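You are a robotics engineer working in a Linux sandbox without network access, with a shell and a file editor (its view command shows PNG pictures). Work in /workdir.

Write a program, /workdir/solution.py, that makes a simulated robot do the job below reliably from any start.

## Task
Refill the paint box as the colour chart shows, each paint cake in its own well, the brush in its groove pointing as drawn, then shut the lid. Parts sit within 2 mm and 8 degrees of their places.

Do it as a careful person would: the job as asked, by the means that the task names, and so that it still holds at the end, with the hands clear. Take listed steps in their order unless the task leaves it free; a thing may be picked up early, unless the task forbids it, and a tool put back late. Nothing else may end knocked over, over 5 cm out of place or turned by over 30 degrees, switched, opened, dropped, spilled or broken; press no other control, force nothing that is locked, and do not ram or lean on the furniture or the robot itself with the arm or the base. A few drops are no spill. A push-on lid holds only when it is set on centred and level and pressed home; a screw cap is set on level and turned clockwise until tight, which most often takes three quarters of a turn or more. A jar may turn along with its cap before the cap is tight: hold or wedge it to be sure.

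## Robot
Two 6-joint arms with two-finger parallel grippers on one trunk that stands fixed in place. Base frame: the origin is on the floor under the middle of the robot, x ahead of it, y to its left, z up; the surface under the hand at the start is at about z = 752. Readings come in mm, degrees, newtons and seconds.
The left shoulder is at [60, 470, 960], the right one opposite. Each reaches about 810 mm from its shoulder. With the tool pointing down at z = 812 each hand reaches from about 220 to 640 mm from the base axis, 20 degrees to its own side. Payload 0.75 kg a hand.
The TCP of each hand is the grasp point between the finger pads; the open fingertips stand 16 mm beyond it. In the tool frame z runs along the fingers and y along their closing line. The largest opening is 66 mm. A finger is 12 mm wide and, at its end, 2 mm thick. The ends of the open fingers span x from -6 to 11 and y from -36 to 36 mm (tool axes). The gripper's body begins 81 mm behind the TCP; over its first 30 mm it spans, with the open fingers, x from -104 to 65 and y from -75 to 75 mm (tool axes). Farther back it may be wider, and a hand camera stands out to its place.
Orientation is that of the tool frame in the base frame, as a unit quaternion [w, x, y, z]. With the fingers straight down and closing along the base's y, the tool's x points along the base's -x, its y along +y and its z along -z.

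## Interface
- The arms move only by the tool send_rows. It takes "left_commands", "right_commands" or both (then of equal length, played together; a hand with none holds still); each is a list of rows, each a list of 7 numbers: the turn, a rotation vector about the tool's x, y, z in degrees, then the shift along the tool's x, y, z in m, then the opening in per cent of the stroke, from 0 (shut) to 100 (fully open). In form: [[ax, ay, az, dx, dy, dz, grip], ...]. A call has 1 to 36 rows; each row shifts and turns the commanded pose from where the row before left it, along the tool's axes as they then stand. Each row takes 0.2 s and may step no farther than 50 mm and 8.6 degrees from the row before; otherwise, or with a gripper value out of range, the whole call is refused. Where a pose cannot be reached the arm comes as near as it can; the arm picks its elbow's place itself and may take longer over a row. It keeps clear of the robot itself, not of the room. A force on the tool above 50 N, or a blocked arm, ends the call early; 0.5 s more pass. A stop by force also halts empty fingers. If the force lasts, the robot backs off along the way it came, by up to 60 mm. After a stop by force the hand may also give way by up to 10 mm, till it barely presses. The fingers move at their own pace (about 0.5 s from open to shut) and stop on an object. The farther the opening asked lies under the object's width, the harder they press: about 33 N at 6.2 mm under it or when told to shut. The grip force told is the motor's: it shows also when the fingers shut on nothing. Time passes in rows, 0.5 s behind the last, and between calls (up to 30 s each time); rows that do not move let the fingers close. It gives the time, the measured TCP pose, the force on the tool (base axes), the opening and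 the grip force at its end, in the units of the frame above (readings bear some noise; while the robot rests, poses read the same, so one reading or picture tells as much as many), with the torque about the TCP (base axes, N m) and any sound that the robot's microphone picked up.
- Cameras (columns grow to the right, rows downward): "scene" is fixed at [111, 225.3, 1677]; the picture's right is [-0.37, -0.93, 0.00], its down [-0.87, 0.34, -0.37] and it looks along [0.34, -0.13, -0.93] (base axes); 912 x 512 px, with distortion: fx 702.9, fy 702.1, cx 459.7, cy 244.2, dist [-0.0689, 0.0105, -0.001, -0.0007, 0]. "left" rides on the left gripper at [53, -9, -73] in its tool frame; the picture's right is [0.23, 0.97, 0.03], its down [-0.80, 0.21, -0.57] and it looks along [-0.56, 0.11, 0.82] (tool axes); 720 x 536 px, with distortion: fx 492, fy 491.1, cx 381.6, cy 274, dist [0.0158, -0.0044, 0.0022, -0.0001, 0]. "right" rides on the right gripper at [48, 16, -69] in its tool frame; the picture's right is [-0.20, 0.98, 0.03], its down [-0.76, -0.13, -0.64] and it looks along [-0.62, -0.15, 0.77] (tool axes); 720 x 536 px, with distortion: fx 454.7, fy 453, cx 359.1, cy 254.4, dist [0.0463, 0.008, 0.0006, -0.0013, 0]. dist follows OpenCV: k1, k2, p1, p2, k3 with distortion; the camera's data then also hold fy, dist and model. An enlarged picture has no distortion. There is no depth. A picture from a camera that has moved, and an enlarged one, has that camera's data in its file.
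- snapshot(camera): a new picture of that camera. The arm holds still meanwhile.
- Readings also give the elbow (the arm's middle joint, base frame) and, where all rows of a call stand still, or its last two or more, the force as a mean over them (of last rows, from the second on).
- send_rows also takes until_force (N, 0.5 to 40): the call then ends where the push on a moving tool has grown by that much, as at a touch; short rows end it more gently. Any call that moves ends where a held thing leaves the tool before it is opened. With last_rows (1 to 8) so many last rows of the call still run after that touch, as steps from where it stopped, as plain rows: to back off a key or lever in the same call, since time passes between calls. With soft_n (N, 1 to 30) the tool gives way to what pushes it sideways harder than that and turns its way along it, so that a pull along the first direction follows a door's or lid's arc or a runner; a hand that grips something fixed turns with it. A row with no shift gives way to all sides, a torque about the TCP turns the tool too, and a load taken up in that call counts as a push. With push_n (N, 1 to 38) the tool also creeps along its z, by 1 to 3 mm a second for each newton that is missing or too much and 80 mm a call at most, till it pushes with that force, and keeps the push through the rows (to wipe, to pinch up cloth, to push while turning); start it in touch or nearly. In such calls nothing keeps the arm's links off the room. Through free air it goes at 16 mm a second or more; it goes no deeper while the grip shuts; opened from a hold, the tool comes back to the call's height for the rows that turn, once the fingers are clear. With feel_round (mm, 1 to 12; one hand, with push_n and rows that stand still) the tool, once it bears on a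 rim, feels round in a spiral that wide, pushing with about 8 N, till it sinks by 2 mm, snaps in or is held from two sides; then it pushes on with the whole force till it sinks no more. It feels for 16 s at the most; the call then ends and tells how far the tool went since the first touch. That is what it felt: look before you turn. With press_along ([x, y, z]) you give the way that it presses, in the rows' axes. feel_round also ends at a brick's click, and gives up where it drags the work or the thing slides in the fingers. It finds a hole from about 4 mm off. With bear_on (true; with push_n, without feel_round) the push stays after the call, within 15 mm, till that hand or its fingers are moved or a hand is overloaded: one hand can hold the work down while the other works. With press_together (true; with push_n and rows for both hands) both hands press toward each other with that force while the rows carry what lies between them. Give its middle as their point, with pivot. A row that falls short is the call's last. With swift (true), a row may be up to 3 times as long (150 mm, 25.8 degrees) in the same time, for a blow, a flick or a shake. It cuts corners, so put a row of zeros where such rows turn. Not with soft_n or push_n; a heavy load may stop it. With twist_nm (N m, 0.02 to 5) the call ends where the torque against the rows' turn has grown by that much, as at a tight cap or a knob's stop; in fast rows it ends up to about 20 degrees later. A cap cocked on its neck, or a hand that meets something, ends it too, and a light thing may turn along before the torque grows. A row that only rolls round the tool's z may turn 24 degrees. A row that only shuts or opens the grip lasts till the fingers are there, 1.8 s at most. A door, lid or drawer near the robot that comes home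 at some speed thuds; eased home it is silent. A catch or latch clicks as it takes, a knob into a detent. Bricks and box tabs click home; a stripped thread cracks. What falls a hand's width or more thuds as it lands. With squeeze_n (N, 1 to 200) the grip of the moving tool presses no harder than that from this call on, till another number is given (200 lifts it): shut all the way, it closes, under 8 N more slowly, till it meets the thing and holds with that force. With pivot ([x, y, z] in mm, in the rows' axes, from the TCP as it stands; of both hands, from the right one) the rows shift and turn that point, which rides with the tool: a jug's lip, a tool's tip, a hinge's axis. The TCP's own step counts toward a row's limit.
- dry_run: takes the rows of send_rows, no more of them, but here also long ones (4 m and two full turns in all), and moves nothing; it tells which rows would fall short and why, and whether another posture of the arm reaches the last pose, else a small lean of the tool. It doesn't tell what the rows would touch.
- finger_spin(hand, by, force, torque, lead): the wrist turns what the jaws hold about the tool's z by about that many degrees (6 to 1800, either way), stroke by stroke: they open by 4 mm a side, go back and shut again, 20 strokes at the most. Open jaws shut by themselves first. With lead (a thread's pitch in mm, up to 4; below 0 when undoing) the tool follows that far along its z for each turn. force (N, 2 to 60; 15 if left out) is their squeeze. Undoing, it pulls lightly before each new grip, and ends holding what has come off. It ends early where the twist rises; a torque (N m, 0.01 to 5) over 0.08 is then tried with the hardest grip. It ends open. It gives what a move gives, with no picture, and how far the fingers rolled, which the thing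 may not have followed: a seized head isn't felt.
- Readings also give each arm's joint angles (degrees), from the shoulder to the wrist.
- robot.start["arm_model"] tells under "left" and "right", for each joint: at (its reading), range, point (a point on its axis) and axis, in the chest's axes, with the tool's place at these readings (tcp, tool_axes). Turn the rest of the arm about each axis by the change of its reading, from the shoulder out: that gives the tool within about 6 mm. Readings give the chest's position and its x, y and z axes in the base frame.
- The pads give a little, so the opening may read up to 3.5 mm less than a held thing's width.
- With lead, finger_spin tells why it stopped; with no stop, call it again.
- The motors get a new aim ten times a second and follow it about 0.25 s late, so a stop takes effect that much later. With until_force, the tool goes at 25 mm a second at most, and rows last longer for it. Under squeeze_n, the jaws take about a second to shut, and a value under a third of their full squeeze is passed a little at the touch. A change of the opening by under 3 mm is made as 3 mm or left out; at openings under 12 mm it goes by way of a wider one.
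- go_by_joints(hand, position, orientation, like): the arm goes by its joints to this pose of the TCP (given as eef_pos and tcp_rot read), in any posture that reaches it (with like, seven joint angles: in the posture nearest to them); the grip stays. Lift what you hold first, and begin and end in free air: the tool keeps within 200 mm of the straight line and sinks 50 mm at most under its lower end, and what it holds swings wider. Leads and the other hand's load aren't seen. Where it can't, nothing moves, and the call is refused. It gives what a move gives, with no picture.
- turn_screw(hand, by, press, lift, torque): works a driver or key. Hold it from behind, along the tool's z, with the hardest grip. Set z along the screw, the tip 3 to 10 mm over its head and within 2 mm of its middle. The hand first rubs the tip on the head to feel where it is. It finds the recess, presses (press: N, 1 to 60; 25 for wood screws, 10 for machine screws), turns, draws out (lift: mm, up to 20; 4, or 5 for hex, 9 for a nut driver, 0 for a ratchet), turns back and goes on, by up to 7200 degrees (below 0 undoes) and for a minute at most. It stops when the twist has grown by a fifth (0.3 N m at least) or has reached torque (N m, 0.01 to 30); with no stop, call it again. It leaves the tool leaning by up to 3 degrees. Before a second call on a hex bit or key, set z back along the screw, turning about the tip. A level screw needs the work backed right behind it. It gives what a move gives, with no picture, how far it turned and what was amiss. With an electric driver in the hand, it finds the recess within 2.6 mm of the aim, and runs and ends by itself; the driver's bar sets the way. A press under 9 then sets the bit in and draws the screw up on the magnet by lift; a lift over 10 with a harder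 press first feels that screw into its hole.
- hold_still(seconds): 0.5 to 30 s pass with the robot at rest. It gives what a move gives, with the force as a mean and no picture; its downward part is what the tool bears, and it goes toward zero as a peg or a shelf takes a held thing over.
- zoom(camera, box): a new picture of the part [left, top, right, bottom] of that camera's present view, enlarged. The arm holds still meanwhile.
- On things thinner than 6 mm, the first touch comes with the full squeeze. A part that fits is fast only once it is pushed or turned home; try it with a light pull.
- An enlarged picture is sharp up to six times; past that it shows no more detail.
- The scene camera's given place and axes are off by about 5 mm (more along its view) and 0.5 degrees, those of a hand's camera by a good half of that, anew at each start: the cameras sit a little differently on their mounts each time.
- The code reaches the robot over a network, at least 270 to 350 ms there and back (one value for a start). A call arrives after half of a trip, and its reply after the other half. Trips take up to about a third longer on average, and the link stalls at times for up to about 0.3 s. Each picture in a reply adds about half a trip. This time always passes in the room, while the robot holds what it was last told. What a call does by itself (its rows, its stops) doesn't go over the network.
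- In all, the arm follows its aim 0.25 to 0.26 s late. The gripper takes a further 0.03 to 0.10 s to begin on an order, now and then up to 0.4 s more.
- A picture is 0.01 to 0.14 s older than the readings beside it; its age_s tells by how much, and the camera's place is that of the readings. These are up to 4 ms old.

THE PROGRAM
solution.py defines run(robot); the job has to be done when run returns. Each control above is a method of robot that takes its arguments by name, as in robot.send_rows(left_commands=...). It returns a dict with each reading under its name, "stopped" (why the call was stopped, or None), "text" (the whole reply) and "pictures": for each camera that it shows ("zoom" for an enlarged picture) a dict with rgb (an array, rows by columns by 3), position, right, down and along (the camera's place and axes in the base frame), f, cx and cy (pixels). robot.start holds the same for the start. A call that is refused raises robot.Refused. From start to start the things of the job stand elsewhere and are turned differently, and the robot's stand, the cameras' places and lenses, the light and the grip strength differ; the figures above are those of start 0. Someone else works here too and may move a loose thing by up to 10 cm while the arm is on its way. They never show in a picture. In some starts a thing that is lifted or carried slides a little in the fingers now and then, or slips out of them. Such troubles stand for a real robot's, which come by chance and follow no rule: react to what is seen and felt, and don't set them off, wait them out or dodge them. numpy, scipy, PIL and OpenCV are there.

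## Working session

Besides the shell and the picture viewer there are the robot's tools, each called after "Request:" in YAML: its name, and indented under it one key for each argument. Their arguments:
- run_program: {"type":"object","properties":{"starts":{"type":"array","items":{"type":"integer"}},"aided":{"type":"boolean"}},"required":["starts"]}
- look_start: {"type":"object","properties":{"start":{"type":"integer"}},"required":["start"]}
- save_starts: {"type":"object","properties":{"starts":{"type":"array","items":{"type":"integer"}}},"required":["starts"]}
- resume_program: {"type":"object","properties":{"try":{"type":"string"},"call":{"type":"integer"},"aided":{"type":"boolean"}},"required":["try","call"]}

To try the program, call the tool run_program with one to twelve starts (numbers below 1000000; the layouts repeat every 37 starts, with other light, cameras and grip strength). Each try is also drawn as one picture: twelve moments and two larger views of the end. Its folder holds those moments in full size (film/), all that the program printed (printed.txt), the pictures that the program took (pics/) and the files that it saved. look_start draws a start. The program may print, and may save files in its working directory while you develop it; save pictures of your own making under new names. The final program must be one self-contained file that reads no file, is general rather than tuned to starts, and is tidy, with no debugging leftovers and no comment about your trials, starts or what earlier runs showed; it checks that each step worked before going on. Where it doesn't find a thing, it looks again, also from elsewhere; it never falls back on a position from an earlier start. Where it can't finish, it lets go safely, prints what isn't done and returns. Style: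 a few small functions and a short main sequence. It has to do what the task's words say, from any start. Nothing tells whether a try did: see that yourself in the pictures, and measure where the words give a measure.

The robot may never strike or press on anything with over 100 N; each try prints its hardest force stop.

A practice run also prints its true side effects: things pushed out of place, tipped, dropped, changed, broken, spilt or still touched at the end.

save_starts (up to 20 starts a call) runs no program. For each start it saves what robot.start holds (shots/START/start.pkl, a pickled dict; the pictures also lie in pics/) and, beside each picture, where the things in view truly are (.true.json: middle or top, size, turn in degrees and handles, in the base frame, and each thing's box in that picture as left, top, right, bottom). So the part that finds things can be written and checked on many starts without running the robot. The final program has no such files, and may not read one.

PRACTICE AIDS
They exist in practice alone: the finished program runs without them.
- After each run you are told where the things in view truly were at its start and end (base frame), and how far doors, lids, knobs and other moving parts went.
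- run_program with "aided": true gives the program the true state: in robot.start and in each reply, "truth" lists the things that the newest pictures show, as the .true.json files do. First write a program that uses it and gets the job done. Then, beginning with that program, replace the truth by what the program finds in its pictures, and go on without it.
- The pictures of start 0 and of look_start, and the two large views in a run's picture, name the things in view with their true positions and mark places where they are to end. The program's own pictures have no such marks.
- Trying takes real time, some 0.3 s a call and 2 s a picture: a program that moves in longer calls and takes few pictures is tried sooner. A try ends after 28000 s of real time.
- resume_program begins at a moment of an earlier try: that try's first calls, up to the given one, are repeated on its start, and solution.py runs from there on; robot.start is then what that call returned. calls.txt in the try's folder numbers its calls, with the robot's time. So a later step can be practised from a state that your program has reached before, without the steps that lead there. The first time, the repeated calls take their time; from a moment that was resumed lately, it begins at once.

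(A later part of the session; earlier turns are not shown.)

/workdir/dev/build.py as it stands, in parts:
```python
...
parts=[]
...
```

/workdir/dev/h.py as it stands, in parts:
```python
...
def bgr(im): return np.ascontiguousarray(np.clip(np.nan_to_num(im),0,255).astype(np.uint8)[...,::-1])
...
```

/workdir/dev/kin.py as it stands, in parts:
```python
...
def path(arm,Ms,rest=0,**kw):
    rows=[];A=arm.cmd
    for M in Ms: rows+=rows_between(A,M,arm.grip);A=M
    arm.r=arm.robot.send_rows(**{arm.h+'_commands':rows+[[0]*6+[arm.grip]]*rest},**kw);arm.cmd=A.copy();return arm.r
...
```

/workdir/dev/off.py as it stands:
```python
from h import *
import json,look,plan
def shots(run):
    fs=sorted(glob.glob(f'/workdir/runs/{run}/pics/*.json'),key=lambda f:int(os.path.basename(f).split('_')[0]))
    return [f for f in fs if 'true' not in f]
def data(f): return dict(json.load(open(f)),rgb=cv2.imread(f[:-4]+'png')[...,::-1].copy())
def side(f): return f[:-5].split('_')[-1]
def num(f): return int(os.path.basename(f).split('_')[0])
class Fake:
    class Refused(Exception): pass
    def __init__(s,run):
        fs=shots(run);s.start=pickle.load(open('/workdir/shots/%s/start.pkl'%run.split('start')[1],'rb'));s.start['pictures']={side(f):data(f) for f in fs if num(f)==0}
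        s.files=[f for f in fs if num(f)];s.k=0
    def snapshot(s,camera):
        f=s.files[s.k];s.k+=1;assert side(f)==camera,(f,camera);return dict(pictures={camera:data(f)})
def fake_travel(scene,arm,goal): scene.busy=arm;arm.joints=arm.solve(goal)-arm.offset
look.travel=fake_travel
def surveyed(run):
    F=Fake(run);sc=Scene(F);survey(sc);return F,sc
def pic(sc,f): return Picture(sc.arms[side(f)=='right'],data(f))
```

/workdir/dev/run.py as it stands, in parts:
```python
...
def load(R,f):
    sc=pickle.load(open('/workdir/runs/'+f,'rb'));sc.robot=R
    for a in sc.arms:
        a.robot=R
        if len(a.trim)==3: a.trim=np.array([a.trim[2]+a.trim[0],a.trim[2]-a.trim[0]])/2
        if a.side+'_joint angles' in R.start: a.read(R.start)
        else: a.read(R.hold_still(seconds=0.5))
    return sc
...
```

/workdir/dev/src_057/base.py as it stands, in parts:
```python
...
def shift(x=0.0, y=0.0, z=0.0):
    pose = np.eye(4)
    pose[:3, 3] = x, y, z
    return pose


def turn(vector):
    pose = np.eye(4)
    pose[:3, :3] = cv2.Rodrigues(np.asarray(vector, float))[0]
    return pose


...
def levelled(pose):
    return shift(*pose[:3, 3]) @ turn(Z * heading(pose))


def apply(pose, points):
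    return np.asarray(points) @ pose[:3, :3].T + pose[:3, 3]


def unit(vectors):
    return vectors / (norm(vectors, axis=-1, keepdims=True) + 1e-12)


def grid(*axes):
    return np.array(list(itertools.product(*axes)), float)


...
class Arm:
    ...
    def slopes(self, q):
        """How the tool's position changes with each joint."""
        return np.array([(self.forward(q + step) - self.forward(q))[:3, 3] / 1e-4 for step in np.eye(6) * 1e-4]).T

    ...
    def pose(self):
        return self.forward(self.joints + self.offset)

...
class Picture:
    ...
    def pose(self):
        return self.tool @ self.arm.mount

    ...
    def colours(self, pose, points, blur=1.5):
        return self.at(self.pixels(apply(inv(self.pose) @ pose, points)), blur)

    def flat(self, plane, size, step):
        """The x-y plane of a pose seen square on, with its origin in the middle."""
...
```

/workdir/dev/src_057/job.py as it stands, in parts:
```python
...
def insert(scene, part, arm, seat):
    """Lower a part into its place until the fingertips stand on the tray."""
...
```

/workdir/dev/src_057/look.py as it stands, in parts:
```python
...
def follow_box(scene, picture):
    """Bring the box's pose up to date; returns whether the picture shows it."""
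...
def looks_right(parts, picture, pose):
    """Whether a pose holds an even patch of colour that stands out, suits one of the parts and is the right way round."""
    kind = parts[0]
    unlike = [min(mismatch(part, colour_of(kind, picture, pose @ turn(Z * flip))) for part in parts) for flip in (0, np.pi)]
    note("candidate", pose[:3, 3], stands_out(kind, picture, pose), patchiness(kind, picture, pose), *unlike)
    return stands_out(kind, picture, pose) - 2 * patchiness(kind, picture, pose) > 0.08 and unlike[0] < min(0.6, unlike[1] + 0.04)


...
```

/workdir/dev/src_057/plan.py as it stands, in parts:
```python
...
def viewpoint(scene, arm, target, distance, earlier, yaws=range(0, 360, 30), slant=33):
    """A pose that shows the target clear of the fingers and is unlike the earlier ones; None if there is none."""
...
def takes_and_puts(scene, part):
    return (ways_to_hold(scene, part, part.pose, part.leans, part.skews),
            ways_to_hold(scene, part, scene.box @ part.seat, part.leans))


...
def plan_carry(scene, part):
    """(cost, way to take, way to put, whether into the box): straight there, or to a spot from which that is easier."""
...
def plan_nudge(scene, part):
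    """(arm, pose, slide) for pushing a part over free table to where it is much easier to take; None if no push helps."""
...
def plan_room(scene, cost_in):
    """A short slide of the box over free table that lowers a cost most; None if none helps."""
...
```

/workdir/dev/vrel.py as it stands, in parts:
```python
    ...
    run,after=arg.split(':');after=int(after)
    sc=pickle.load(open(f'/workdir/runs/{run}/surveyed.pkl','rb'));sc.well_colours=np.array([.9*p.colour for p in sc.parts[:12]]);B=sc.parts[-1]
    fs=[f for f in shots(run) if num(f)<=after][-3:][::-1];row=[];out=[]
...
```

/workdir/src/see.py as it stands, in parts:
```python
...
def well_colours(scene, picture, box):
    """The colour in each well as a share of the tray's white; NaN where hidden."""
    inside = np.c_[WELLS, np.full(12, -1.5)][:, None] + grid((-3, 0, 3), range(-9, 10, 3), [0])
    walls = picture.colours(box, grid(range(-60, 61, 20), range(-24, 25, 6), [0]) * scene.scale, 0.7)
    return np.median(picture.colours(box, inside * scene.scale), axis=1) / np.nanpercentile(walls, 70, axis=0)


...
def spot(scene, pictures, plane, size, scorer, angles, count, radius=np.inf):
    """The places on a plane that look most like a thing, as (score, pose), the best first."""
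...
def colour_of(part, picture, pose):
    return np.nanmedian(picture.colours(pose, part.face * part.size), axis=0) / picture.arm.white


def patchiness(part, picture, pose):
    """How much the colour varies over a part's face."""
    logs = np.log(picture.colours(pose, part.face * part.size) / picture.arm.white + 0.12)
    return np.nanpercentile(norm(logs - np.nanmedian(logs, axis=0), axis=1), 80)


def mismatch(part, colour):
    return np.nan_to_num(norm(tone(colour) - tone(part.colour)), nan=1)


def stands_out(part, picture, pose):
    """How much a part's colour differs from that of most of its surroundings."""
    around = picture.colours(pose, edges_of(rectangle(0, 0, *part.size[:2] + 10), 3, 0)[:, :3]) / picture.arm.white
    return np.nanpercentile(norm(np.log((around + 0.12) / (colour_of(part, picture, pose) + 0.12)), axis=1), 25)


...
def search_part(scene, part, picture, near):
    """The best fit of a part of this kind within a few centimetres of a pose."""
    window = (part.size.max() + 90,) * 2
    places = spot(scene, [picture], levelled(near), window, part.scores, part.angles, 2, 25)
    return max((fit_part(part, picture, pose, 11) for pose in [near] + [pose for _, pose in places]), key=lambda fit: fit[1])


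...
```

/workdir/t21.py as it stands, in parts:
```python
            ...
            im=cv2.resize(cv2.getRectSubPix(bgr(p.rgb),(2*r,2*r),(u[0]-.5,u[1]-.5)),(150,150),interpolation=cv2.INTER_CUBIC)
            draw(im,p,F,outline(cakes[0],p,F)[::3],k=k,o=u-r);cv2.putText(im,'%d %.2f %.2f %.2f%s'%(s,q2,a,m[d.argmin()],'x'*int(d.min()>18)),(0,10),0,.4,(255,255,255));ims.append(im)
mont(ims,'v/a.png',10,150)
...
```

Request:
run_program:
  starts: [462,463,464,465,466,467,468,469,470,471,472,473]

```text
start 462: the program ran to its end; ended at 1414 s after 721 calls; force stops 0; side effects: none; picture: runs/059_start462/film.png
truly, at the start (base frame, mm): watercolour paint box middle [432.0, 256.0, 758.0], turned 136.0 degrees; light green paint cake middle [464.0, -92.0, 753.0], turned -170.0 degrees; white paint cake middle [414.0, 18.0, 753.0], turned -166.0 degrees; dark green paint cake middle [509.0, 85.0, 753.0], turned -13.0 degrees; yellow paint cake middle [363.0, -19.0, 753.0], turned -39.0 degrees; ochre paint cake middle [409.0, -93.0, 753.0], turned -98.0 degrees; scarlet paint cake middle [521.0, -7.0, 753.0], turned -148.0 degrees; light brown paint cake middle [385.0, 65.0, 753.0], turned 77.0 degrees; crimson paint cake middle [345.0, -104.0, 753.0], turned 0.0 degrees; dark brown paint cake middle [445.0, -61.0, 753.0], turned 99.0 degrees; bright blue paint cake middle [468.0, 63.0, 753.0], turned -11.0 degrees; black paint cake middle [358.0, 106.0, 753.0], turned -122.0 degrees; dark blue paint cake middle [353.0, 33.0, 753.0], turned -47.0 degrees; pocket paintbrush middle [421.0, 400.0, 752.0], turned 7.0 degrees; paint box lid middle [481.0, 306.0, 802.0], turned to 122.0 degrees (shut 0.0, open 122.0); colour chart middle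 [632.0, 213.0, 885.0], turned -92.0 degrees
truly, at the end (base frame, mm): watercolour paint box middle [434.0, 257.0, 758.0], turned 136.0 degrees; paint box lid middle [432.0, 255.0, 770.0], turned to -0.0 degrees (shut 0.0, open 122.0); rinsing bowl middle [614.0, -372.0, 782.0], turned -98.0 degrees; bauble card middle [620.0, 619.0, 750.0], turned -93.0 degrees
truly, parts that move: paint box lid turns from 0 (shut) to 122 (open) degrees: 122 at the start, -0 to 122 on the way, -0 at the end
Trying again: paint cake 6 is not where it was

start 463: the program ran to its end; ended at 1250 s after 651 calls; force stops 0; side effects: none; picture: runs/059_start463/film.png
truly, at the start (base frame, mm): watercolour paint box middle [304.0, 271.0, 766.0], turned -147.0 degrees; light green paint cake middle [340.0, -45.0, 761.0], turned -148.0 degrees; white paint cake middle [350.0, -139.0, 761.0], turned -6.0 degrees; dark green paint cake middle [434.0, 33.0, 761.0], turned 128.0 degrees; yellow paint cake middle [404.0, -59.0, 761.0], turned 11.0 degrees; ochre paint cake middle [357.0, 127.0, 761.0], turned 27.0 degrees; scarlet paint cake middle [345.0, 31.0, 761.0], turned 57.0 degrees; light brown paint cake middle [375.0, -13.0, 761.0], turned -17.0 degrees; crimson paint cake middle [372.0, -89.0, 761.0], turned 32.0 degrees; dark brown paint cake middle [473.0, -41.0, 761.0], turned 62.0 degrees; bright blue paint cake middle [422.0, -94.0, 761.0], turned -56.0 degrees; black paint cake middle [423.0, 101.0, 761.0], turned -21.0 degrees; dark blue paint cake middle [311.0, 50.0, 761.0], turned 133.0 degrees; colour chart middle [513.0, 245.0, 892.0], turned -77.0 degrees; paint box lid middle [262.0, 336.0, 814.0], turned to 122.0 degrees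 (shut 0.0, open 122.0); felt pen middle [514.0, 515.0, 764.0], turned -78.0 degrees
truly, at the end (base frame, mm): watercolour paint box middle [304.0, 271.0, 766.0], turned -147.0 degrees; paint box lid middle [305.0, 269.0, 780.0], turned to -0.0 degrees (shut 0.0, open 122.0); felt pen middle [514.0, 515.0, 764.0], turned -78.0 degrees; colour chart middle [513.0, 245.0, 892.0], turned -77.0 degrees; pencil middle [526.0, 549.0, 762.0], turned 17.0 degrees; bauble card middle [454.0, 655.0, 758.0], turned -72.0 degrees; felt pen cap middle [562.0, 525.0, 765.0], turned -78.0 degrees; rubber stamp middle [529.0, 688.0, 795.0], turned -86.0 degrees
truly, parts that move: paint box lid turns from 0 (shut) to 122 (open) degrees: 122 at the start, -0 to 122 on the way, -0 at the end

start 464: the program ran to its end; ended at 1610 s after 770 calls; force stops 0; side effects: none; picture: runs/059_start464/film.png
truly, at the start (base frame, mm): watercolour paint box middle [421.0, 228.0, 755.0], turned 97.0 degrees; light green paint cake middle [385.0, 124.0, 750.0], turned 84.0 degrees; white paint cake middle [393.0, 62.0, 750.0], turned -88.0 degrees; dark green paint cake middle [530.0, 147.0, 750.0], turned -168.0 degrees; yellow paint cake middle [542.0, -66.0, 750.0], turned 53.0 degrees; ochre paint cake middle [413.0, 29.0, 750.0], turned 126.0 degrees; scarlet paint cake middle [492.0, 135.0, 750.0], turned 74.0 degrees; light brown paint cake middle [517.0, 87.0, 750.0], turned -15.0 degrees; crimson paint cake middle [563.0, -19.0, 750.0], turned -157.0 degrees; dark brown paint cake middle [448.0, 54.0, 750.0], turned 60.0 degrees; bright blue paint cake middle [397.0, -49.0, 750.0], turned 7.0 degrees; black paint cake middle [438.0,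 108.0, 750.0], turned 87.0 degrees; dark blue paint cake middle [485.0, -25.0, 750.0], turned -139.0 degrees; pocket paintbrush middle [439.0, 416.0, 749.0], turned -31.0 degrees; paint box lid middle [494.0, 237.0, 801.0], turned to 122.0 degrees (shut 0.0, open 122.0); colour chart middle [640.0, 264.0, 882.0], turned -86.0 degrees
truly, at the end (base frame, mm): watercolour paint box middle [399.0, 249.0, 755.0], turned 97.0 degrees; light green paint cake middle [380.0, 298.0, 758.0], turned -83.0 degrees; white paint cake middle [412.0, 300.0, 758.0], turned 97.0 degrees; yellow paint cake middle [415.0, 281.0, 758.0], turned -83.0 degrees; ochre paint cake middle [385.0, 257.0, 758.0], turned -83.0 degrees; scarlet paint cake middle [417.0, 261.0, 758.0], turned 97.0 degrees; light brown paint cake middle [388.0, 237.0, 758.0], turned 97.0 degrees; crimson paint cake middle [419.0, 242.0, 758.0], turned 97.0 degrees; dark brown paint cake middle [391.0, 217.0, 758.0], turned 97.0 degrees; bright blue paint cake middle [423.0, 221.0, 758.0], turned 97.0 degrees; black paint cake middle [393.0, 197.0, 758.0], turned -82.0 degrees; dark blue paint cake middle [425.0, 202.0, 758.0], turned -83.0 degrees; pocket paintbrush middle [366.0, 245.0, 760.0], turned 97.0 degrees; paint box lid middle [472.0, 258.0, 801.0], turned to 122.0 degrees (shut 0.0, open 122.0); colour chart middle [640.0, 264.0, 882.0], turned -86.0 degrees
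truly, parts that move: paint box lid turns from 0 (shut) to 122 (open) degrees: 122 at the start, 122 to 122 on the way, 122 at the end
Trying again: paint cake 8 is not where it was
Not done: the lid stays open without paint cake 8

start 465: the program ran to its end; ended at 1368 s after 692 calls; force stops 0; side effects: none; picture: runs/059_start465/film.png
truly, at the start (base frame, mm): watercolour paint box middle [413.0, 318.0, 763.0], turned -18.0 degrees; light green paint cake middle [322.0, -2.0, 758.0], turned 107.0 degrees; white paint cake middle [423.0, -46.0, 758.0], turned -92.0 degrees; dark green paint cake middle [474.0, 98.0, 758.0], turned 32.0 degrees; yellow paint cake middle [428.0, 84.0, 758.0], turned 164.0 degrees; ochre paint cake middle [348.0, 40.0, 758.0], turned 92.0 degrees; scarlet paint cake middle [346.0, -122.0, 758.0], turned 7.0 degrees; light brown paint cake middle [391.0, -95.0, 758.0], turned 8.0 degrees; crimson paint cake middle [401.0, 49.0, 758.0], turned 11.0 degrees; dark brown paint cake middle [471.0, 36.0, 758.0], turned 180.0 degrees; bright blue paint cake middle [375.0, -50.0, 758.0], turned -82.0 degrees; black paint cake middle [367.0, 86.0, 758.0], turned -138.0 degrees; dark blue paint cake middle [463.0, -92.0, 758.0], turned 105.0 degrees; pocket paintbrush middle [386.0, 437.0, 756.0], turned 156.0 degrees; paint box lid middle [388.0, 244.0, 812.0], turned to 122.0 degrees (shut 0.0, open 122.0); colour chart middle [602.0, 212.0, 889.0], turned -94.0 degrees
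truly, at the end (base frame, mm): watercolour paint box middle [407.0, 319.0, 763.0], turned -18.0 degrees; paint box lid middle [408.0, 322.0, 777.0], turned to -0.0 degrees (shut 0.0, open 122.0); rinsing bowl middle [595.0, -409.0, 783.0], turned -121.0 degrees; colour chart middle [602.0, 212.0, 889.0], turned -94.0 degrees; felt pen middle [672.0, 453.0, 761.0], turned -96.0 degrees
truly, parts that move: paint box lid turns from 0 (shut) to 122 (open) degrees: 122 at the start, -0 to 122 on the way, -0 at the end

start 466: the program ran to its end; ended at 1473 s after 753 calls; force stops 0; side effects: none; picture: runs/059_start466/film.png
truly, at the start (base frame, mm): watercolour paint box middle [366.0, 229.0, 760.0], turned 9.0 degrees; light green paint cake middle [370.0, -78.0, 754.0], turned -94.0 degrees; white paint cake middle [347.0, -13.0, 754.0], turned 6.0 degrees; dark green paint cake middle [477.0, -98.0, 754.0], turned -109.0 degrees; yellow paint cake middle [363.0, 79.0, 754.0], turned 137.0 degrees; ochre paint cake middle [412.0, 60.0, 754.0], turned -51.0 degrees; scarlet paint cake middle [492.0, -37.0, 754.0], turned 19.0 degrees; light brown paint cake middle [476.0, 18.0, 754.0], turned -102.0 degrees; crimson paint cake middle [488.0, 108.0, 754.0], turned -176.0 degrees; dark brown paint cake middle [399.0, -13.0, 754.0], turned -94.0 degrees; bright blue paint cake middle [440.0, -51.0, 754.0], turned -127.0 degrees; black paint cake middle [384.0, -140.0, 754.0], turned 136.0 degrees; pocket paintbrush middle [380.0, 353.0, 753.0], turned -26.0 degrees; colour chart middle [579.0, 225.0, 885.0], turned -78.0 degrees; paint box lid middle [378.0, 149.0, 810.0], turned to 122.0 degrees (shut 0.0, open 122.0); sponge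 middle [689.0, -178.0, 767.0]
truly, at the end (base frame, mm): watercolour paint box middle [359.0, 224.0, 760.0], turned 10.0 degrees; paint box lid middle [359.0, 227.0, 774.0], turned to -0.0 degrees (shut 0.0, open 122.0); bauble card middle [527.0, 617.0, 751.0], turned -74.0 degrees; colour chart middle [579.0, 225.0, 885.0], turned -78.0 degrees; rubber stamp middle [609.0, 608.0, 789.0], turned -53.0 degrees; pencil middle [627.0, 527.0, 755.0], turned -13.0 degrees
truly, parts that move: paint box lid turns from 0 (shut) to 122 (open) degrees: 122 at the start, -0 to 122 on the way, -0 at the end
Trying again: paint cake 1 is not where it was

start 467: the program ran to its end; ended at 1368 s after 714 calls; force stops 0; side effects: none; picture: runs/059_start467/film.png
truly, at the start (base frame, mm): watercolour paint box middle [412.0, 130.0, 764.0], turned 73.0 degrees; light green paint cake middle [312.0, -70.0, 759.0], turned -32.0 degrees; white paint cake middle [377.0, -154.0, 759.0], turned -88.0 degrees; dark green paint cake middle [310.0, -158.0, 759.0], turned -70.0 degrees; yellow paint cake middle [383.0, -109.0, 759.0], turned 94.0 degrees; ochre paint cake middle [419.0, -50.0, 759.0], turned -172.0 degrees; scarlet paint cake middle [334.0, -8.0, 759.0], turned -155.0 degrees; light brown paint cake middle [373.0, 34.0, 759.0], turned -100.0 degrees; crimson paint cake middle [489.0, -187.0, 759.0], turned 147.0 degrees; dark brown paint cake middle [452.0, -26.0, 759.0], turned 19.0 degrees; bright blue paint cake middle [426.0, -166.0, 759.0], turned -178.0 degrees; black paint cake middle [375.0, -43.0, 759.0], turned -85.0 degrees; dark blue paint cake middle [462.0, -92.0, 759.0], turned 18.0 degrees; pocket paintbrush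 middle [417.0, 250.0, 758.0], turned 21.0 degrees; paint box lid middle [480.0, 109.0, 808.0], turned to 122.0 degrees (shut 0.0, open 122.0); colour chart middle [603.0, 110.0, 891.0], turned -96.0 degrees
truly, at the end (base frame, mm): watercolour paint box middle [425.0, 114.0, 764.0], turned 72.0 degrees; rinsing bowl middle [553.0, -526.0, 787.0], turned -71.0 degrees; bauble card middle [653.0, 506.0, 756.0], turned -100.0 degrees; paint box lid middle [423.0, 115.0, 777.0], turned to -0.0 degrees (shut 0.0, open 122.0)
truly, parts that move: paint box lid turns from 0 (shut) to 122 (open) degrees: 122 at the start, -0 to 122 on the way, -0 at the end

start 468: the program ran to its end; ended at 1850 s after 934 calls; force stops 0; side effects: none; picture: runs/059_start468/film.png
truly, at the start (base frame, mm): watercolour paint box middle [418.0, 104.0, 758.0], turned -19.0 degrees; light green paint cake middle [358.0, -224.0, 753.0], turned -135.0 degrees; white paint cake middle [473.0, -60.0, 753.0], turned 59.0 degrees; dark green paint cake middle [417.0, -186.0, 753.0], turned 173.0 degrees; yellow paint cake middle [452.0, -20.0, 753.0], turned -170.0 degrees; ochre paint cake middle [519.0, -127.0, 753.0], turned -83.0 degrees; scarlet paint cake middle [489.0, -25.0, 753.0], turned 137.0 degrees; light brown paint cake middle [383.0, -140.0, 753.0], turned -167.0 degrees; crimson paint cake middle [355.0, -75.0, 753.0], turned 24.0 degrees; dark brown paint cake middle [457.0, -121.0, 753.0], turned -165.0 degrees; bright blue paint cake middle [334.0, 7.0, 753.0], turned -167.0 degrees; black paint cake middle [434.0, -78.0, 753.0], turned 160.0 degrees; dark blue paint cake middle [392.0, -39.0, 753.0], turned 170.0 degrees; pocket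 paintbrush middle [430.0, 268.0, 752.0], turned -57.0 degrees; paint box lid middle [394.0, 36.0, 803.0], turned to 122.0 degrees (shut 0.0, open 122.0); colour chart middle [606.0, 139.0, 885.0], turned -87.0 degrees
truly, at the end (base frame, mm): watercolour paint box middle [419.0, 90.0, 758.0], turned -18.0 degrees; bauble card middle [616.0, 535.0, 750.0], turned -83.0 degrees; rinsing bowl middle [647.0, -470.0, 778.0], turned -59.0 degrees; felt pen middle [648.0, 386.0, 757.0], turned -90.0 degrees; pencil middle [667.0, 417.0, 754.0], turned 6.0 degrees
truly, parts that move: paint box lid turns from 0 (shut) to 122 (open) degrees: 122 at the start, -0 to 122 on the way, -0 at the end

start 469: the program ran to its end; ended at 1270 s after 623 calls; force stops 0; side effects: none; picture: runs/059_start469/film.png
truly, at the start (base frame, mm): watercolour paint box middle [348.0, 61.0, 756.0], turned 85.0 degrees; light green paint cake middle [267.0, -244.0, 751.0], turned -64.0 degrees; white paint cake middle [296.0, -200.0, 751.0], turned -135.0 degrees; dark green paint cake middle [312.0, -80.0, 751.0], turned -92.0 degrees; yellow paint cake middle [253.0, -158.0, 751.0], turned -93.0 degrees; ochre paint cake middle [318.0, -121.0, 751.0], turned 108.0 degrees; scarlet paint cake middle [229.0, -88.0, 751.0], turned -90.0 degrees; light brown paint cake middle [401.0, -276.0, 751.0], turned 164.0 degrees; crimson paint cake middle [311.0, -261.0, 751.0], turned 12.0 degrees; dark brown paint cake middle [374.0, -59.0, 751.0], turned 47.0 degrees; bright blue paint cake middle [235.0, -207.0, 751.0], turned -23.0 degrees; black paint cake middle [269.0, -116.0, 751.0], turned -87.0 degrees; dark blue paint cake middle [381.0, -143.0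, 751.0], turned 22.0 degrees; pocket paintbrush middle [402.0, 303.0, 750.0], turned 11.0 degrees; paint box lid middle [423.0, 55.0, 803.0], turned to 122.0 degrees (shut 0.0, open 122.0); colour chart middle [514.0, 20.0, 883.0], turned -96.0 degrees
truly, at the end (base frame, mm): watercolour paint box middle [351.0, 60.0, 756.0], turned 85.0 degrees; sponge middle [433.0, -450.0, 767.0]; rinsing bowl middle [465.0, -590.0, 780.0], turned -100.0 degrees; plain gift card middle [578.0, 529.0, 748.0], turned -81.0 degrees; bauble card middle [583.0, 410.0, 748.0], turned -92.0 degrees; fine paintbrush middle [665.0, -430.0, 833.0], turned 134.0 degrees; round paintbrush middle [687.0, -449.0, 837.0], turned -102.0 degrees; thick wash brush middle [694.0, -423.0, 841.0], turned 14.0 degrees; measuring jug middle [657.0, -646.0, 820.0], turned 46.0 degrees; brush jar middle [680.0, -434.0, 799.0], turned -120.0 degrees
truly, parts that move: paint box lid turns from 0 (shut) to 122 (open) degrees: 122 at the start, -0 to 122 on the way, -0 at the end

start 470: the program ran to its end; ended at 1478 s after 757 calls; force stops 0; side effects: none; picture: runs/059_start470/film.png
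truly, at the start (base frame, mm): watercolour paint box middle [391.0, 130.0, 767.0], turned 148.0 degrees; light green paint cake middle [296.0, -196.0, 762.0], turned 123.0 degrees; white paint cake middle [312.0, -42.0, 762.0], turned -114.0 degrees; dark green paint cake middle [350.0, -1.0, 762.0], turned 87.0 degrees; yellow paint cake middle [369.0, -71.0, 762.0], turned 156.0 degrees; ochre paint cake middle [411.0, -106.0, 762.0], turned 129.0 degrees; scarlet paint cake middle [342.0, -143.0, 762.0], turned -55.0 degrees; light brown paint cake middle [288.0, -136.0, 762.0], turned 125.0 degrees; crimson paint cake middle [348.0, -216.0, 762.0], turned -117.0 degrees; dark brown paint cake middle [399.0, -166.0, 762.0], turned -86.0 degrees; bright blue paint cake middle [302.0, -82.0, 762.0], turned -134.0 degrees; black paint cake middle [441.0, -181.0, 762.0], turned 158.0 degrees; dark blue paint cake middle [476.0, -234.0, 762.0], turned 117.0 degrees; pocket paintbrush middle [398.0, 287.0, 761.0], turned -84.0 degrees; paint box lid middle [429.0, 191.0, 812.0], turned to 122.0 degrees (shut 0.0, open 122.0); colour chart middle [578.0, 98.0, 894.0], turned -95.0 degrees
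truly, at the end (base frame, mm): watercolour paint box middle [389.0, 134.0, 767.0], turned 147.0 degrees; rinsing bowl middle [534.0, -522.0, 790.0], turned -40.0 degrees; sponge middle [595.0, -361.0, 776.0]; bauble card middle [620.0, 480.0, 759.0], turned -95.0 degrees; paint box lid middle [388.0, 132.0, 780.0], turned to -0.0 degrees (shut 0.0, open 122.0)
truly, parts that move: paint box lid turns from 0 (shut) to 122 (open) degrees: 122 at the start, -0 to 122 on the way, -0 at the end
Trying again: paint cake 2 was not gripped
Trying again: paint cake 11 is not where it was

start 471: the program ran to its end; ended at 1291 s after 673 calls; force stops 0; side effects: none; picture: runs/059_start471/film.png
truly, at the start (base frame, mm): watercolour paint box middle [386.0, 138.0, 751.0], turned 149.0 degrees; light green paint cake middle [448.0, -56.0, 746.0], turned 14.0 degrees; white paint cake middle [377.0, -42.0, 746.0], turned -166.0 degrees; dark green paint cake middle [378.0, -128.0, 746.0], turned -167.0 degrees; yellow paint cake middle [300.0, -76.0, 746.0], turned 10.0 degrees; ochre paint cake middle [335.0, -53.0, 746.0], turned -37.0 degrees; scarlet paint cake middle [384.0, -87.0, 746.0], turned -130.0 degrees; light brown paint cake middle [448.0, -9.0, 746.0], turned -14.0 degrees; crimson paint cake middle [439.0, -197.0, 746.0], turned -141.0 degrees; dark brown paint cake middle [438.0, -133.0, 746.0], turned -170.0 degrees; bright blue paint cake middle [344.0, -99.0, 746.0], turned -73.0 degrees; black paint cake middle [374.0, -192.0, 746.0], turned 160.0 degrees; dark blue paint cake middle [331.0, -181.0, 746.0], turned -66.0 degrees; pocket paintbrush middle [330.0, 300.0, 745.0], turned 128.0 degrees; paint box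 lid middle [422.0, 198.0, 795.0], turned to 122.0 degrees (shut 0.0, open 122.0); sponge middle [550.0, -325.0, 761.0]
truly, at the end (base frame, mm): watercolour paint box middle [390.0, 138.0, 751.0], turned 150.0 degrees; sponge middle [550.0, -325.0, 761.0]; bauble card middle [591.0, 516.0, 743.0], turned -99.0 degrees; rinsing bowl middle [633.0, -443.0, 772.0], turned -109.0 degrees; paint box lid middle [388.0, 136.0, 764.0], turned to -0.0 degrees (shut 0.0, open 122.0)
truly, parts that move: paint box lid turns from 0 (shut) to 122 (open) degrees: 122 at the start, -0 to 122 on the way, -0 at the end; art book cover turns from 0 (shut) to 180 (open) degrees: -0 at the start, -0 to -0 on the way, -0 at the end
Trying again: paint cake 7 is not where it was

start 472: the program ran to its end; ended at 1574 s after 789 calls; force stops 0; side effects: none; picture: runs/059_start472/film.png
truly, at the start (base frame, mm): watercolour paint box middle [469.0, 144.0, 768.0], turned 57.0 degrees; light green paint cake middle [487.0, -155.0, 764.0], turned 144.0 degrees; white paint cake middle [447.0, -114.0, 764.0], turned -7.0 degrees; dark green paint cake middle [389.0, 24.0, 764.0], turned 104.0 degrees; yellow paint cake middle [397.0, -73.0, 764.0], turned 161.0 degrees; ochre paint cake middle [347.0, -172.0, 764.0], turned -117.0 degrees; scarlet paint cake middle [386.0, -128.0, 764.0], turned 40.0 degrees; light brown paint cake middle [486.0, -13.0, 764.0], turned -144.0 degrees; crimson paint cake middle [418.0, -4.0, 764.0], turned 66.0 degrees; dark brown paint cake middle [444.0, -164.0, 764.0], turned -164.0 degrees; bright blue paint cake middle [365.0, -33.0, 764.0], turned -116.0 degrees; black paint cake middle [416.0, -172.0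, 764.0], turned -159.0 degrees; dark blue paint cake middle [441.0, 43.0, 764.0], turned -142.0 degrees; pocket paintbrush middle [482.0, 299.0, 762.0], turned -131.0 degrees; paint box lid middle [529.0, 105.0, 813.0], turned to 122.0 degrees (shut 0.0, open 122.0); colour chart middle [631.0, 92.0, 895.0], turned -103.0 degrees
truly, at the end (base frame, mm): watercolour paint box middle [480.0, 127.0, 768.0], turned 56.0 degrees; rinsing bowl middle [587.0, -535.0, 790.0], turned -91.0 degrees; sponge middle [617.0, -308.0, 777.0]
truly, parts that move: paint box lid turns from 0 (shut) to 122 (open) degrees: 122 at the start, -0 to 122 on the way, -0 at the end
Trying again: paint cake 3 was not gripped

start 473: the program ran to its end; ended at 1257 s after 667 calls; force stops 0; side effects: none; picture: runs/059_start473/film.png
truly, at the start (base frame, mm): watercolour paint box middle [426.0, 271.0, 752.0], turned -168.0 degrees; light green paint cake middle [487.0, 59.0, 747.0], turned 93.0 degrees; white paint cake middle [534.0, 164.0, 747.0], turned 29.0 degrees; dark green paint cake middle [504.0, 138.0, 747.0], turned 34.0 degrees; yellow paint cake middle [526.0, -69.0, 747.0], turned 178.0 degrees; ochre paint cake middle [520.0, 21.0, 747.0], turned 110.0 degrees; scarlet paint cake middle [399.0, 84.0, 747.0], turned -180.0 degrees; light brown paint cake middle [539.0, 75.0, 747.0], turned 81.0 degrees; crimson paint cake middle [576.0, 14.0, 747.0], turned 167.0 degrees; dark brown paint cake middle [442.0, 76.0, 747.0], turned -175.0 degrees; bright blue paint cake middle [460.0, -36.0, 747.0], turned 177.0 degrees; black paint cake middle [608.0, -17.0, 747.0], turned 95.0 degrees; dark blue paint cake middle [463.0, 126.0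, 747.0], turned 49.0 degrees; pocket paintbrush middle [408.0, 416.0, 746.0], turned -117.0 degrees; paint box lid middle [411.0, 344.0, 799.0], turned to 122.0 degrees (shut 0.0, open 122.0); colour chart middle [630.0, 320.0, 879.0], turned -79.0 degrees
truly, at the end (base frame, mm): watercolour paint box middle [427.0, 271.0, 752.0], turned -168.0 degrees; paint box lid middle [427.0, 269.0, 766.0], turned to -0.0 degrees (shut 0.0, open 122.0); colour chart middle [630.0, 320.0, 879.0], turned -79.0 degrees; felt pen middle [637.0, 571.0, 751.0], turned -81.0 degrees
truly, parts that move: paint box lid turns from 0 (shut) to 122 (open) degrees: 122 at the start, -0 to 122 on the way, -0 at the end
```

Request:
save_starts:
  starts: [462,463,464,465,466,467,468,469,470,471,472,473]

```text
shots/462: start.pkl, pics/000_scene.true.json, pics/000_right.true.json, pics/000_left.true.json
shots/463: start.pkl, pics/000_scene.true.json, pics/000_right.true.json, pics/000_left.true.json
shots/464: start.pkl, pics/000_scene.true.json, pics/000_right.true.json, pics/000_left.true.json
shots/465: start.pkl, pics/000_scene.true.json, pics/000_right.true.json, pics/000_left.true.json
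shots/466: start.pkl, pics/000_scene.true.json, pics/000_right.true.json, pics/000_left.true.json
shots/467: start.pkl, pics/000_scene.true.json, pics/000_right.true.json, pics/000_left.true.json
shots/468: start.pkl, pics/000_scene.true.json, pics/000_right.true.json, pics/000_left.true.json
shots/469: start.pkl, pics/000_scene.true.json, pics/000_right.true.json, pics/000_left.true.json
shots/470: start.pkl, pics/000_scene.true.json, pics/000_right.true.json, pics/000_left.true.json
shots/471: start.pkl, pics/000_scene.true.json, pics/000_right.true.json, pics/000_left.true.json
shots/472: start.pkl, pics/000_scene.true.json, pics/000_right.true.json, pics/000_left.true.json
shots/473: start.pkl, pics/000_scene.true.json, pics/000_right.true.json, pics/000_left.true.json
```

```bash
cd /workdir && ls runs/059_start464/film; ls runs/059_start464/pics/*.png | wc -l; python -c "
import cv2,numpy as np,glob
fs=sorted(glob.glob('runs/059_start464/film/*'))
a=[cv2.imread(f) for f in (fs[0],fs[11])]
cv2.imwrite('v.png',np.hstack(a))"; cat dev/h.py
```

```text
00_0s.png
01_43s.png
02_113s.png
03_166s.png
04_233s.png
05_372s.png
06_518s.png
07_816s.png
08_955s.png
09_1117s.png
10_1378s.png
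11_1610s.png
215
import sys;sys.path[:0]=['/workdir/src','/workdir/dev','/workdir']
import rec,job,see,base,dbg,pickle,glob,time,os
from job import *
from mont import mont
def bgr(im): return np.ascontiguousarray(np.clip(np.nan_to_num(im),0,255).astype(np.uint8)[...,::-1])
def draw(im,p,pose,E,c=(0,255,0),k=1,o=(0,0)):
    for u in p.pixels(apply(inv(p.pose)@pose,E[:,:3])):
        if abs(u).max()<5000: cv2.circle(im,tuple((((u-o+.5)*k-.5)*16).astype(int).tolist()),12,c,-1,cv2.LINE_AA,4)
    return im
N=['white','yellow','scarlet','crimson','bright blue','dark blue','light green','dark green','ochre','light brown','dark brown','black']
def truescene(s):
    class R: start=pickle.load(open(f'/workdir/shots/{s}/start.pkl','rb'))
    sc=Scene(R);t=rec.layout(s);b=t['watercolour paint box'];c=t['colour chart']
    sc.scale=b['size'][0]/142;sc.table=b['foot_top_z'][0];sc.palette=np.ones((12,3))
    sc.box=shift(*b['centre'][:2],sc.table+13*sc.scale)@turn(Z*rad(b['yaw']-180))@shift(y=3.2*sc.scale)
    sc.chart=shift(*c['centre'][:2],sc.table+135.3)@turn(Z*rad(c['yaw']))@turn(X*CHART_LEAN)
    sc.parts=[Cake(sc,i) for i in range(12)]+[Brush(sc,np.pi)]
    for p,n in zip(sc.parts,[n+' paint cake' for n in N]+['pocket paintbrush']):
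        if n in t: p.pose=shift(*t[n]['centre'][:2],sc.table+p.size[2]/2)@turn(Z*rad(t[n]['yaw']))
    return sc
def pictures(run,ns):
    """raw picture data by call number"""
    d='/workdir/runs/'+run;R=[r for r in rec.records(d) if not isinstance(r[2],str)]
    files=sorted([f for f in glob.glob(d+'/pics/*.png') if not os.path.basename(f).startswith('000_')],key=lambda f:int(os.path.basename(f).split('_')[0]));k=0;out={};mv=R[0][2]
    for n,(name,kw,r) in enumerate(R):
        if n==0: continue
        if 'left_eef_pos' in r: mv=r
        for c,p in r['pictures'].items():
            if n in ns: out[n]=(c,dict(p,rgb=cv2.imread(files[k])[...,::-1].copy()),mv,r.get('truth',[]))
            k+=1
    return out
def metas(run):
    out=[];f=open(f'/workdir/runs/{run}/meta.pkl','rb')
    while True:
        try: out.append(pickle.load(f))
        except EOFError: return out
def rebuild(run,pick,tag='found'):
    sc=pickle.load(open(f'/workdir/runs/{run}/scene_{tag}.pkl','rb'));M=[m for m in metas(run) if pick(m)];P=pictures(run,{m['n'] for m in M})
    for m in M:
        c,data,mv,T=P[m['n']];a=copy.copy(sc.arms[c=='right']);a.__dict__.update(m['arm'])
        if m['box'] is not None: sc.box=m['box'];sc.well_colours=m['well_colours']
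        m['truth']={t['name']:t for t in T}
        yield sc,m,Picture(a,data)
```

View /workdir/v.png

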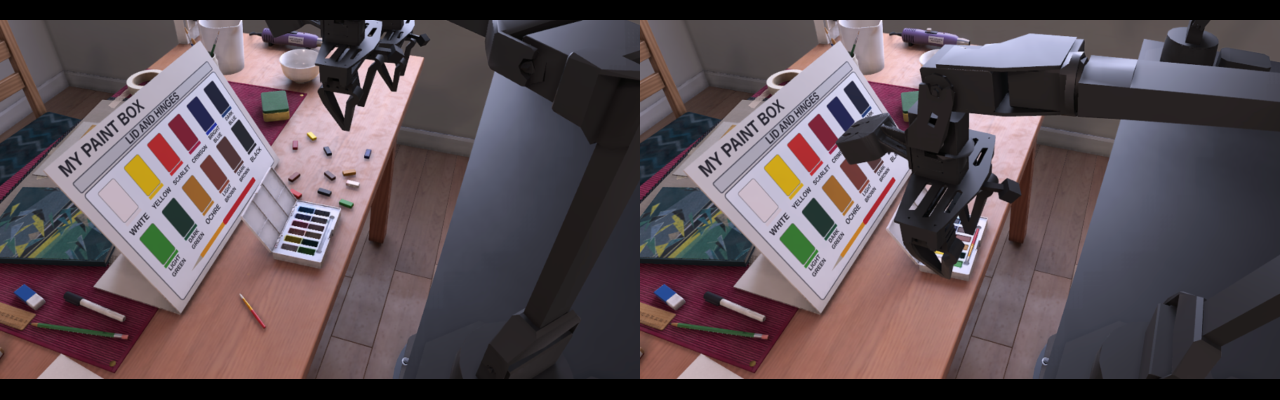

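```bash
cd /workdir && cat > t74.py <<'E'
import sys;sys.path.insert(0,'dev')
from off import *
for m in(look,see,base): m.note=lambda *a:None
run='059_start464';d='runs/'+run
if os.path.exists(d+'/surveyed.pkl'): sc=pickle.load(open(d+'/surveyed.pkl','rb'))
else:
    F,sc=surveyed(run);sc.pictures=[]
    for a in sc.arms: a.robot=a.reply=None
    pickle.dump(sc,open(d+'/surveyed.pkl','wb'))
print(apply(inv(levelled(sc.chart)),[530,147,750]))
ims=[];P=shift(530,147,sc.table+3.7)@turn(Z*rad(-90))
for f in shots(run):
    if 'scene' in f or num(f)==0: continue
    dd=json.load(open(f))
    if dd['position'][2]<sc.table+190: continue
    p=pic(sc,f)
    if np.isfinite(p.colours(P,grid((-60,0,60),(-30,30,80),[0]))).mean()>.85:
        im=bgr(p.flat(P,(260,260),1.2)[::-1]);cv2.putText(im,'%d %s'%(num(f),side(f)[0]),(3,15),0,.5,(0,255,0));ims.append(im)
print(len(ims));ims=ims[-32:]
ims+=[0*ims[0]]*(-len(ims)%8);cv2.imwrite('v.png',np.vstack([np.hstack(ims[i:i+8]) for i in range(0,len(ims),8)]))
E
python t74.py
```

```text
[ 107.19 -106.96 -133.12]
38
```

View /workdir/v.png

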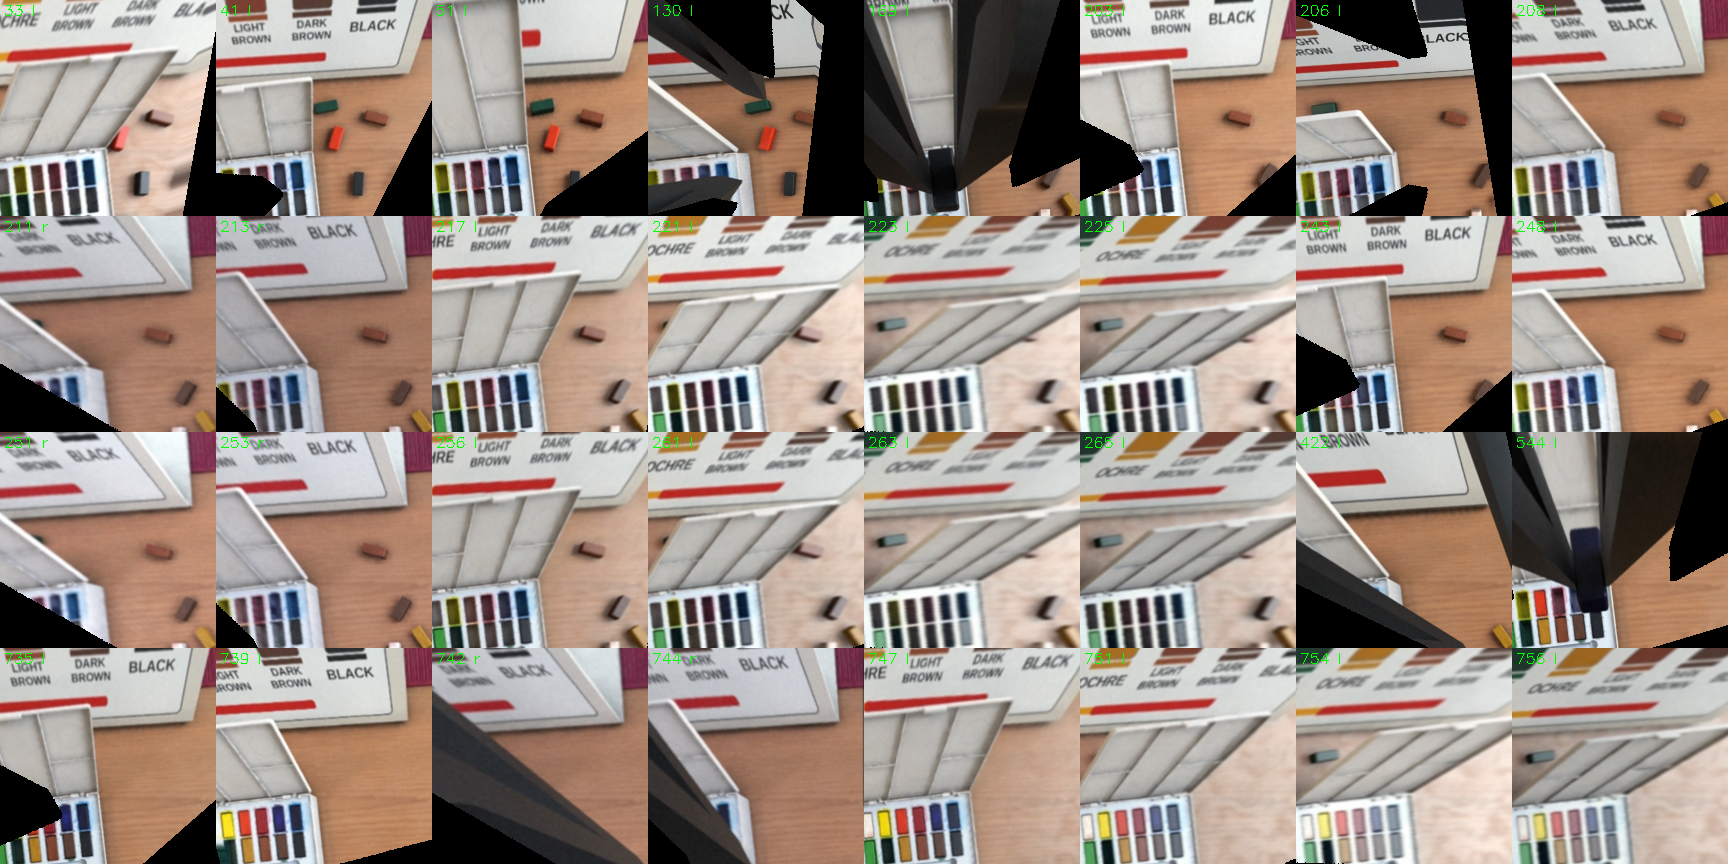

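```bash
cd /workdir && cat > t75.py <<'E'
import sys;sys.path.insert(0,'dev')
from off import *
for m in(look,see,base): m.note=lambda *a:None
run='059_start464';d='runs/'+run;sc=pickle.load(open(d+'/surveyed.pkl','rb'))
F={num(f):f for f in shots(run)};print([n for n in F if 195<n<272],[n for n in F if n>730])
sc.well_colours[11]=.9*sc.parts[11].colour
for n in (201,217): 
    if n in F: print(n,follow_box(sc,pic(sc,F[n])),sc.box[:3,3])
K=sc.parts[7];K.last_seen=np.array([530,147,750.])
guess=shift(530,245,sc.table+3.7)@turn(Z*rad(-168))
for rng in ((203,206),(208,229),(243,245),(248,269),(733,737),(739,760)):
    P=[pic(sc,F[n]) for n in F if rng[0]<=n<=rng[1]]
    ground=shift(z=sc.table + K.size[2] / 2 - sc.chart[2, 3]) @ levelled(sc.chart)
    S=spot(sc, P, ground @ shift(30, -160), (1100, 370), K.scores, K.angles, 120)
    print(rng,[(i,round(s,3),p[:2,3].round()) for i,(s,p) in enumerate(S) if norm(p[:2,3]-guess[:2,3])<25])
for n in (206,223,225,263,265,754):
    p=pic(sc,F[n]);q,m,_=search_part(sc,K,p,guess);s=p.pose[:3,3]-q[:3,3]
    print(n,q[:3,3].round(),'m %.2f dist %.0f slant %.0f'%(m,norm(s),np.degrees(np.arccos(unit(s)[2]))),looks_right([K],p,q),'%.2f %.2f %.2f'%(stands_out(K,p,q),patchiness(K,p,q),mismatch(K,colour_of(K,p,q))))
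    if n==223: place=q
for a in sc.arms:
    for sl in (14,28,45,60):
        v=viewpoint(sc,a,place[:3,3],230,[],slant=sl);print(a.side,sl,None if v is None else ((v@a.mount)[:3,3]-place[:3,3]).round())
K.pose=levelled(place);print(apply(inv(sc.box),place[:3,3]))
c=plan_carry(sc,K);print(c[0],c[3],plan_room(sc,lambda moved: sum(map(least_cost, takes_and_puts(moved, K)))),plan_nudge(sc,K))
E
python t75.py
```

```text
[201, 203, 206, 208, 211, 213, 217, 219, 221, 223, 225, 229, 231, 233, 235, 238, 240, 243, 245, 248, 251, 253, 256, 258, 261, 263, 265, 268, 270] [735, 737, 739, 742, 744, 747, 749, 751, 754, 756, 759, 761, 763, 765, 768, 770, 772, 775, 777, 779, 781, 789, 792, 800, 802, 804, 807, 812, 814, 816, 821, 823, 828]
201 True [427.61 222.30 760.62]
217 True [427.86 222.52 761.09]
(203, 206) [(26, 0.061, array([533.00, 243.00]))]
(208, 229) [(45, 0.104, array([528.00, 256.00])), (111, 0.048, array([529.00, 241.00]))]
(243, 245) []
(248, 269) [(57, 0.091, array([528.00, 256.00]))]
(733, 737) []
(739, 760) [(27, 0.129, array([528.00, 257.00])), (76, 0.065, array([526.00, 244.00]))]
206 [529.00 242.00 750.00] m 0.90 dist 267 slant 31 True 0.77 0.07 0.14
223 [529.00 243.00 749.00] m 0.91 dist 526 slant 53 True 0.31 0.09 0.43
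225 [528.00 242.00 749.00] m 0.93 dist 517 slant 50 True 0.32 0.08 0.42
263 [529.00 243.00 749.00] m 0.90 dist 526 slant 53 True 0.32 0.09 0.42
265 [528.00 243.00 749.00] m 0.92 dist 516 slant 50 True 0.32 0.08 0.39
754 [529.00 243.00 749.00] m 0.90 dist 526 slant 52 True 0.29 0.09 0.44
left 14 [ 17.00   1.00 229.00]
left 28 [ 14.00  59.00 222.00]
left 45 [ 14.00  59.00 222.00]
left 60 [ 14.00  59.00 222.00]
right 14 None
right 28 None
right 45 None
right 60 None
[ -8.45 102.66 -11.98]
inf True [-28.28  28.28   0.00] None
```

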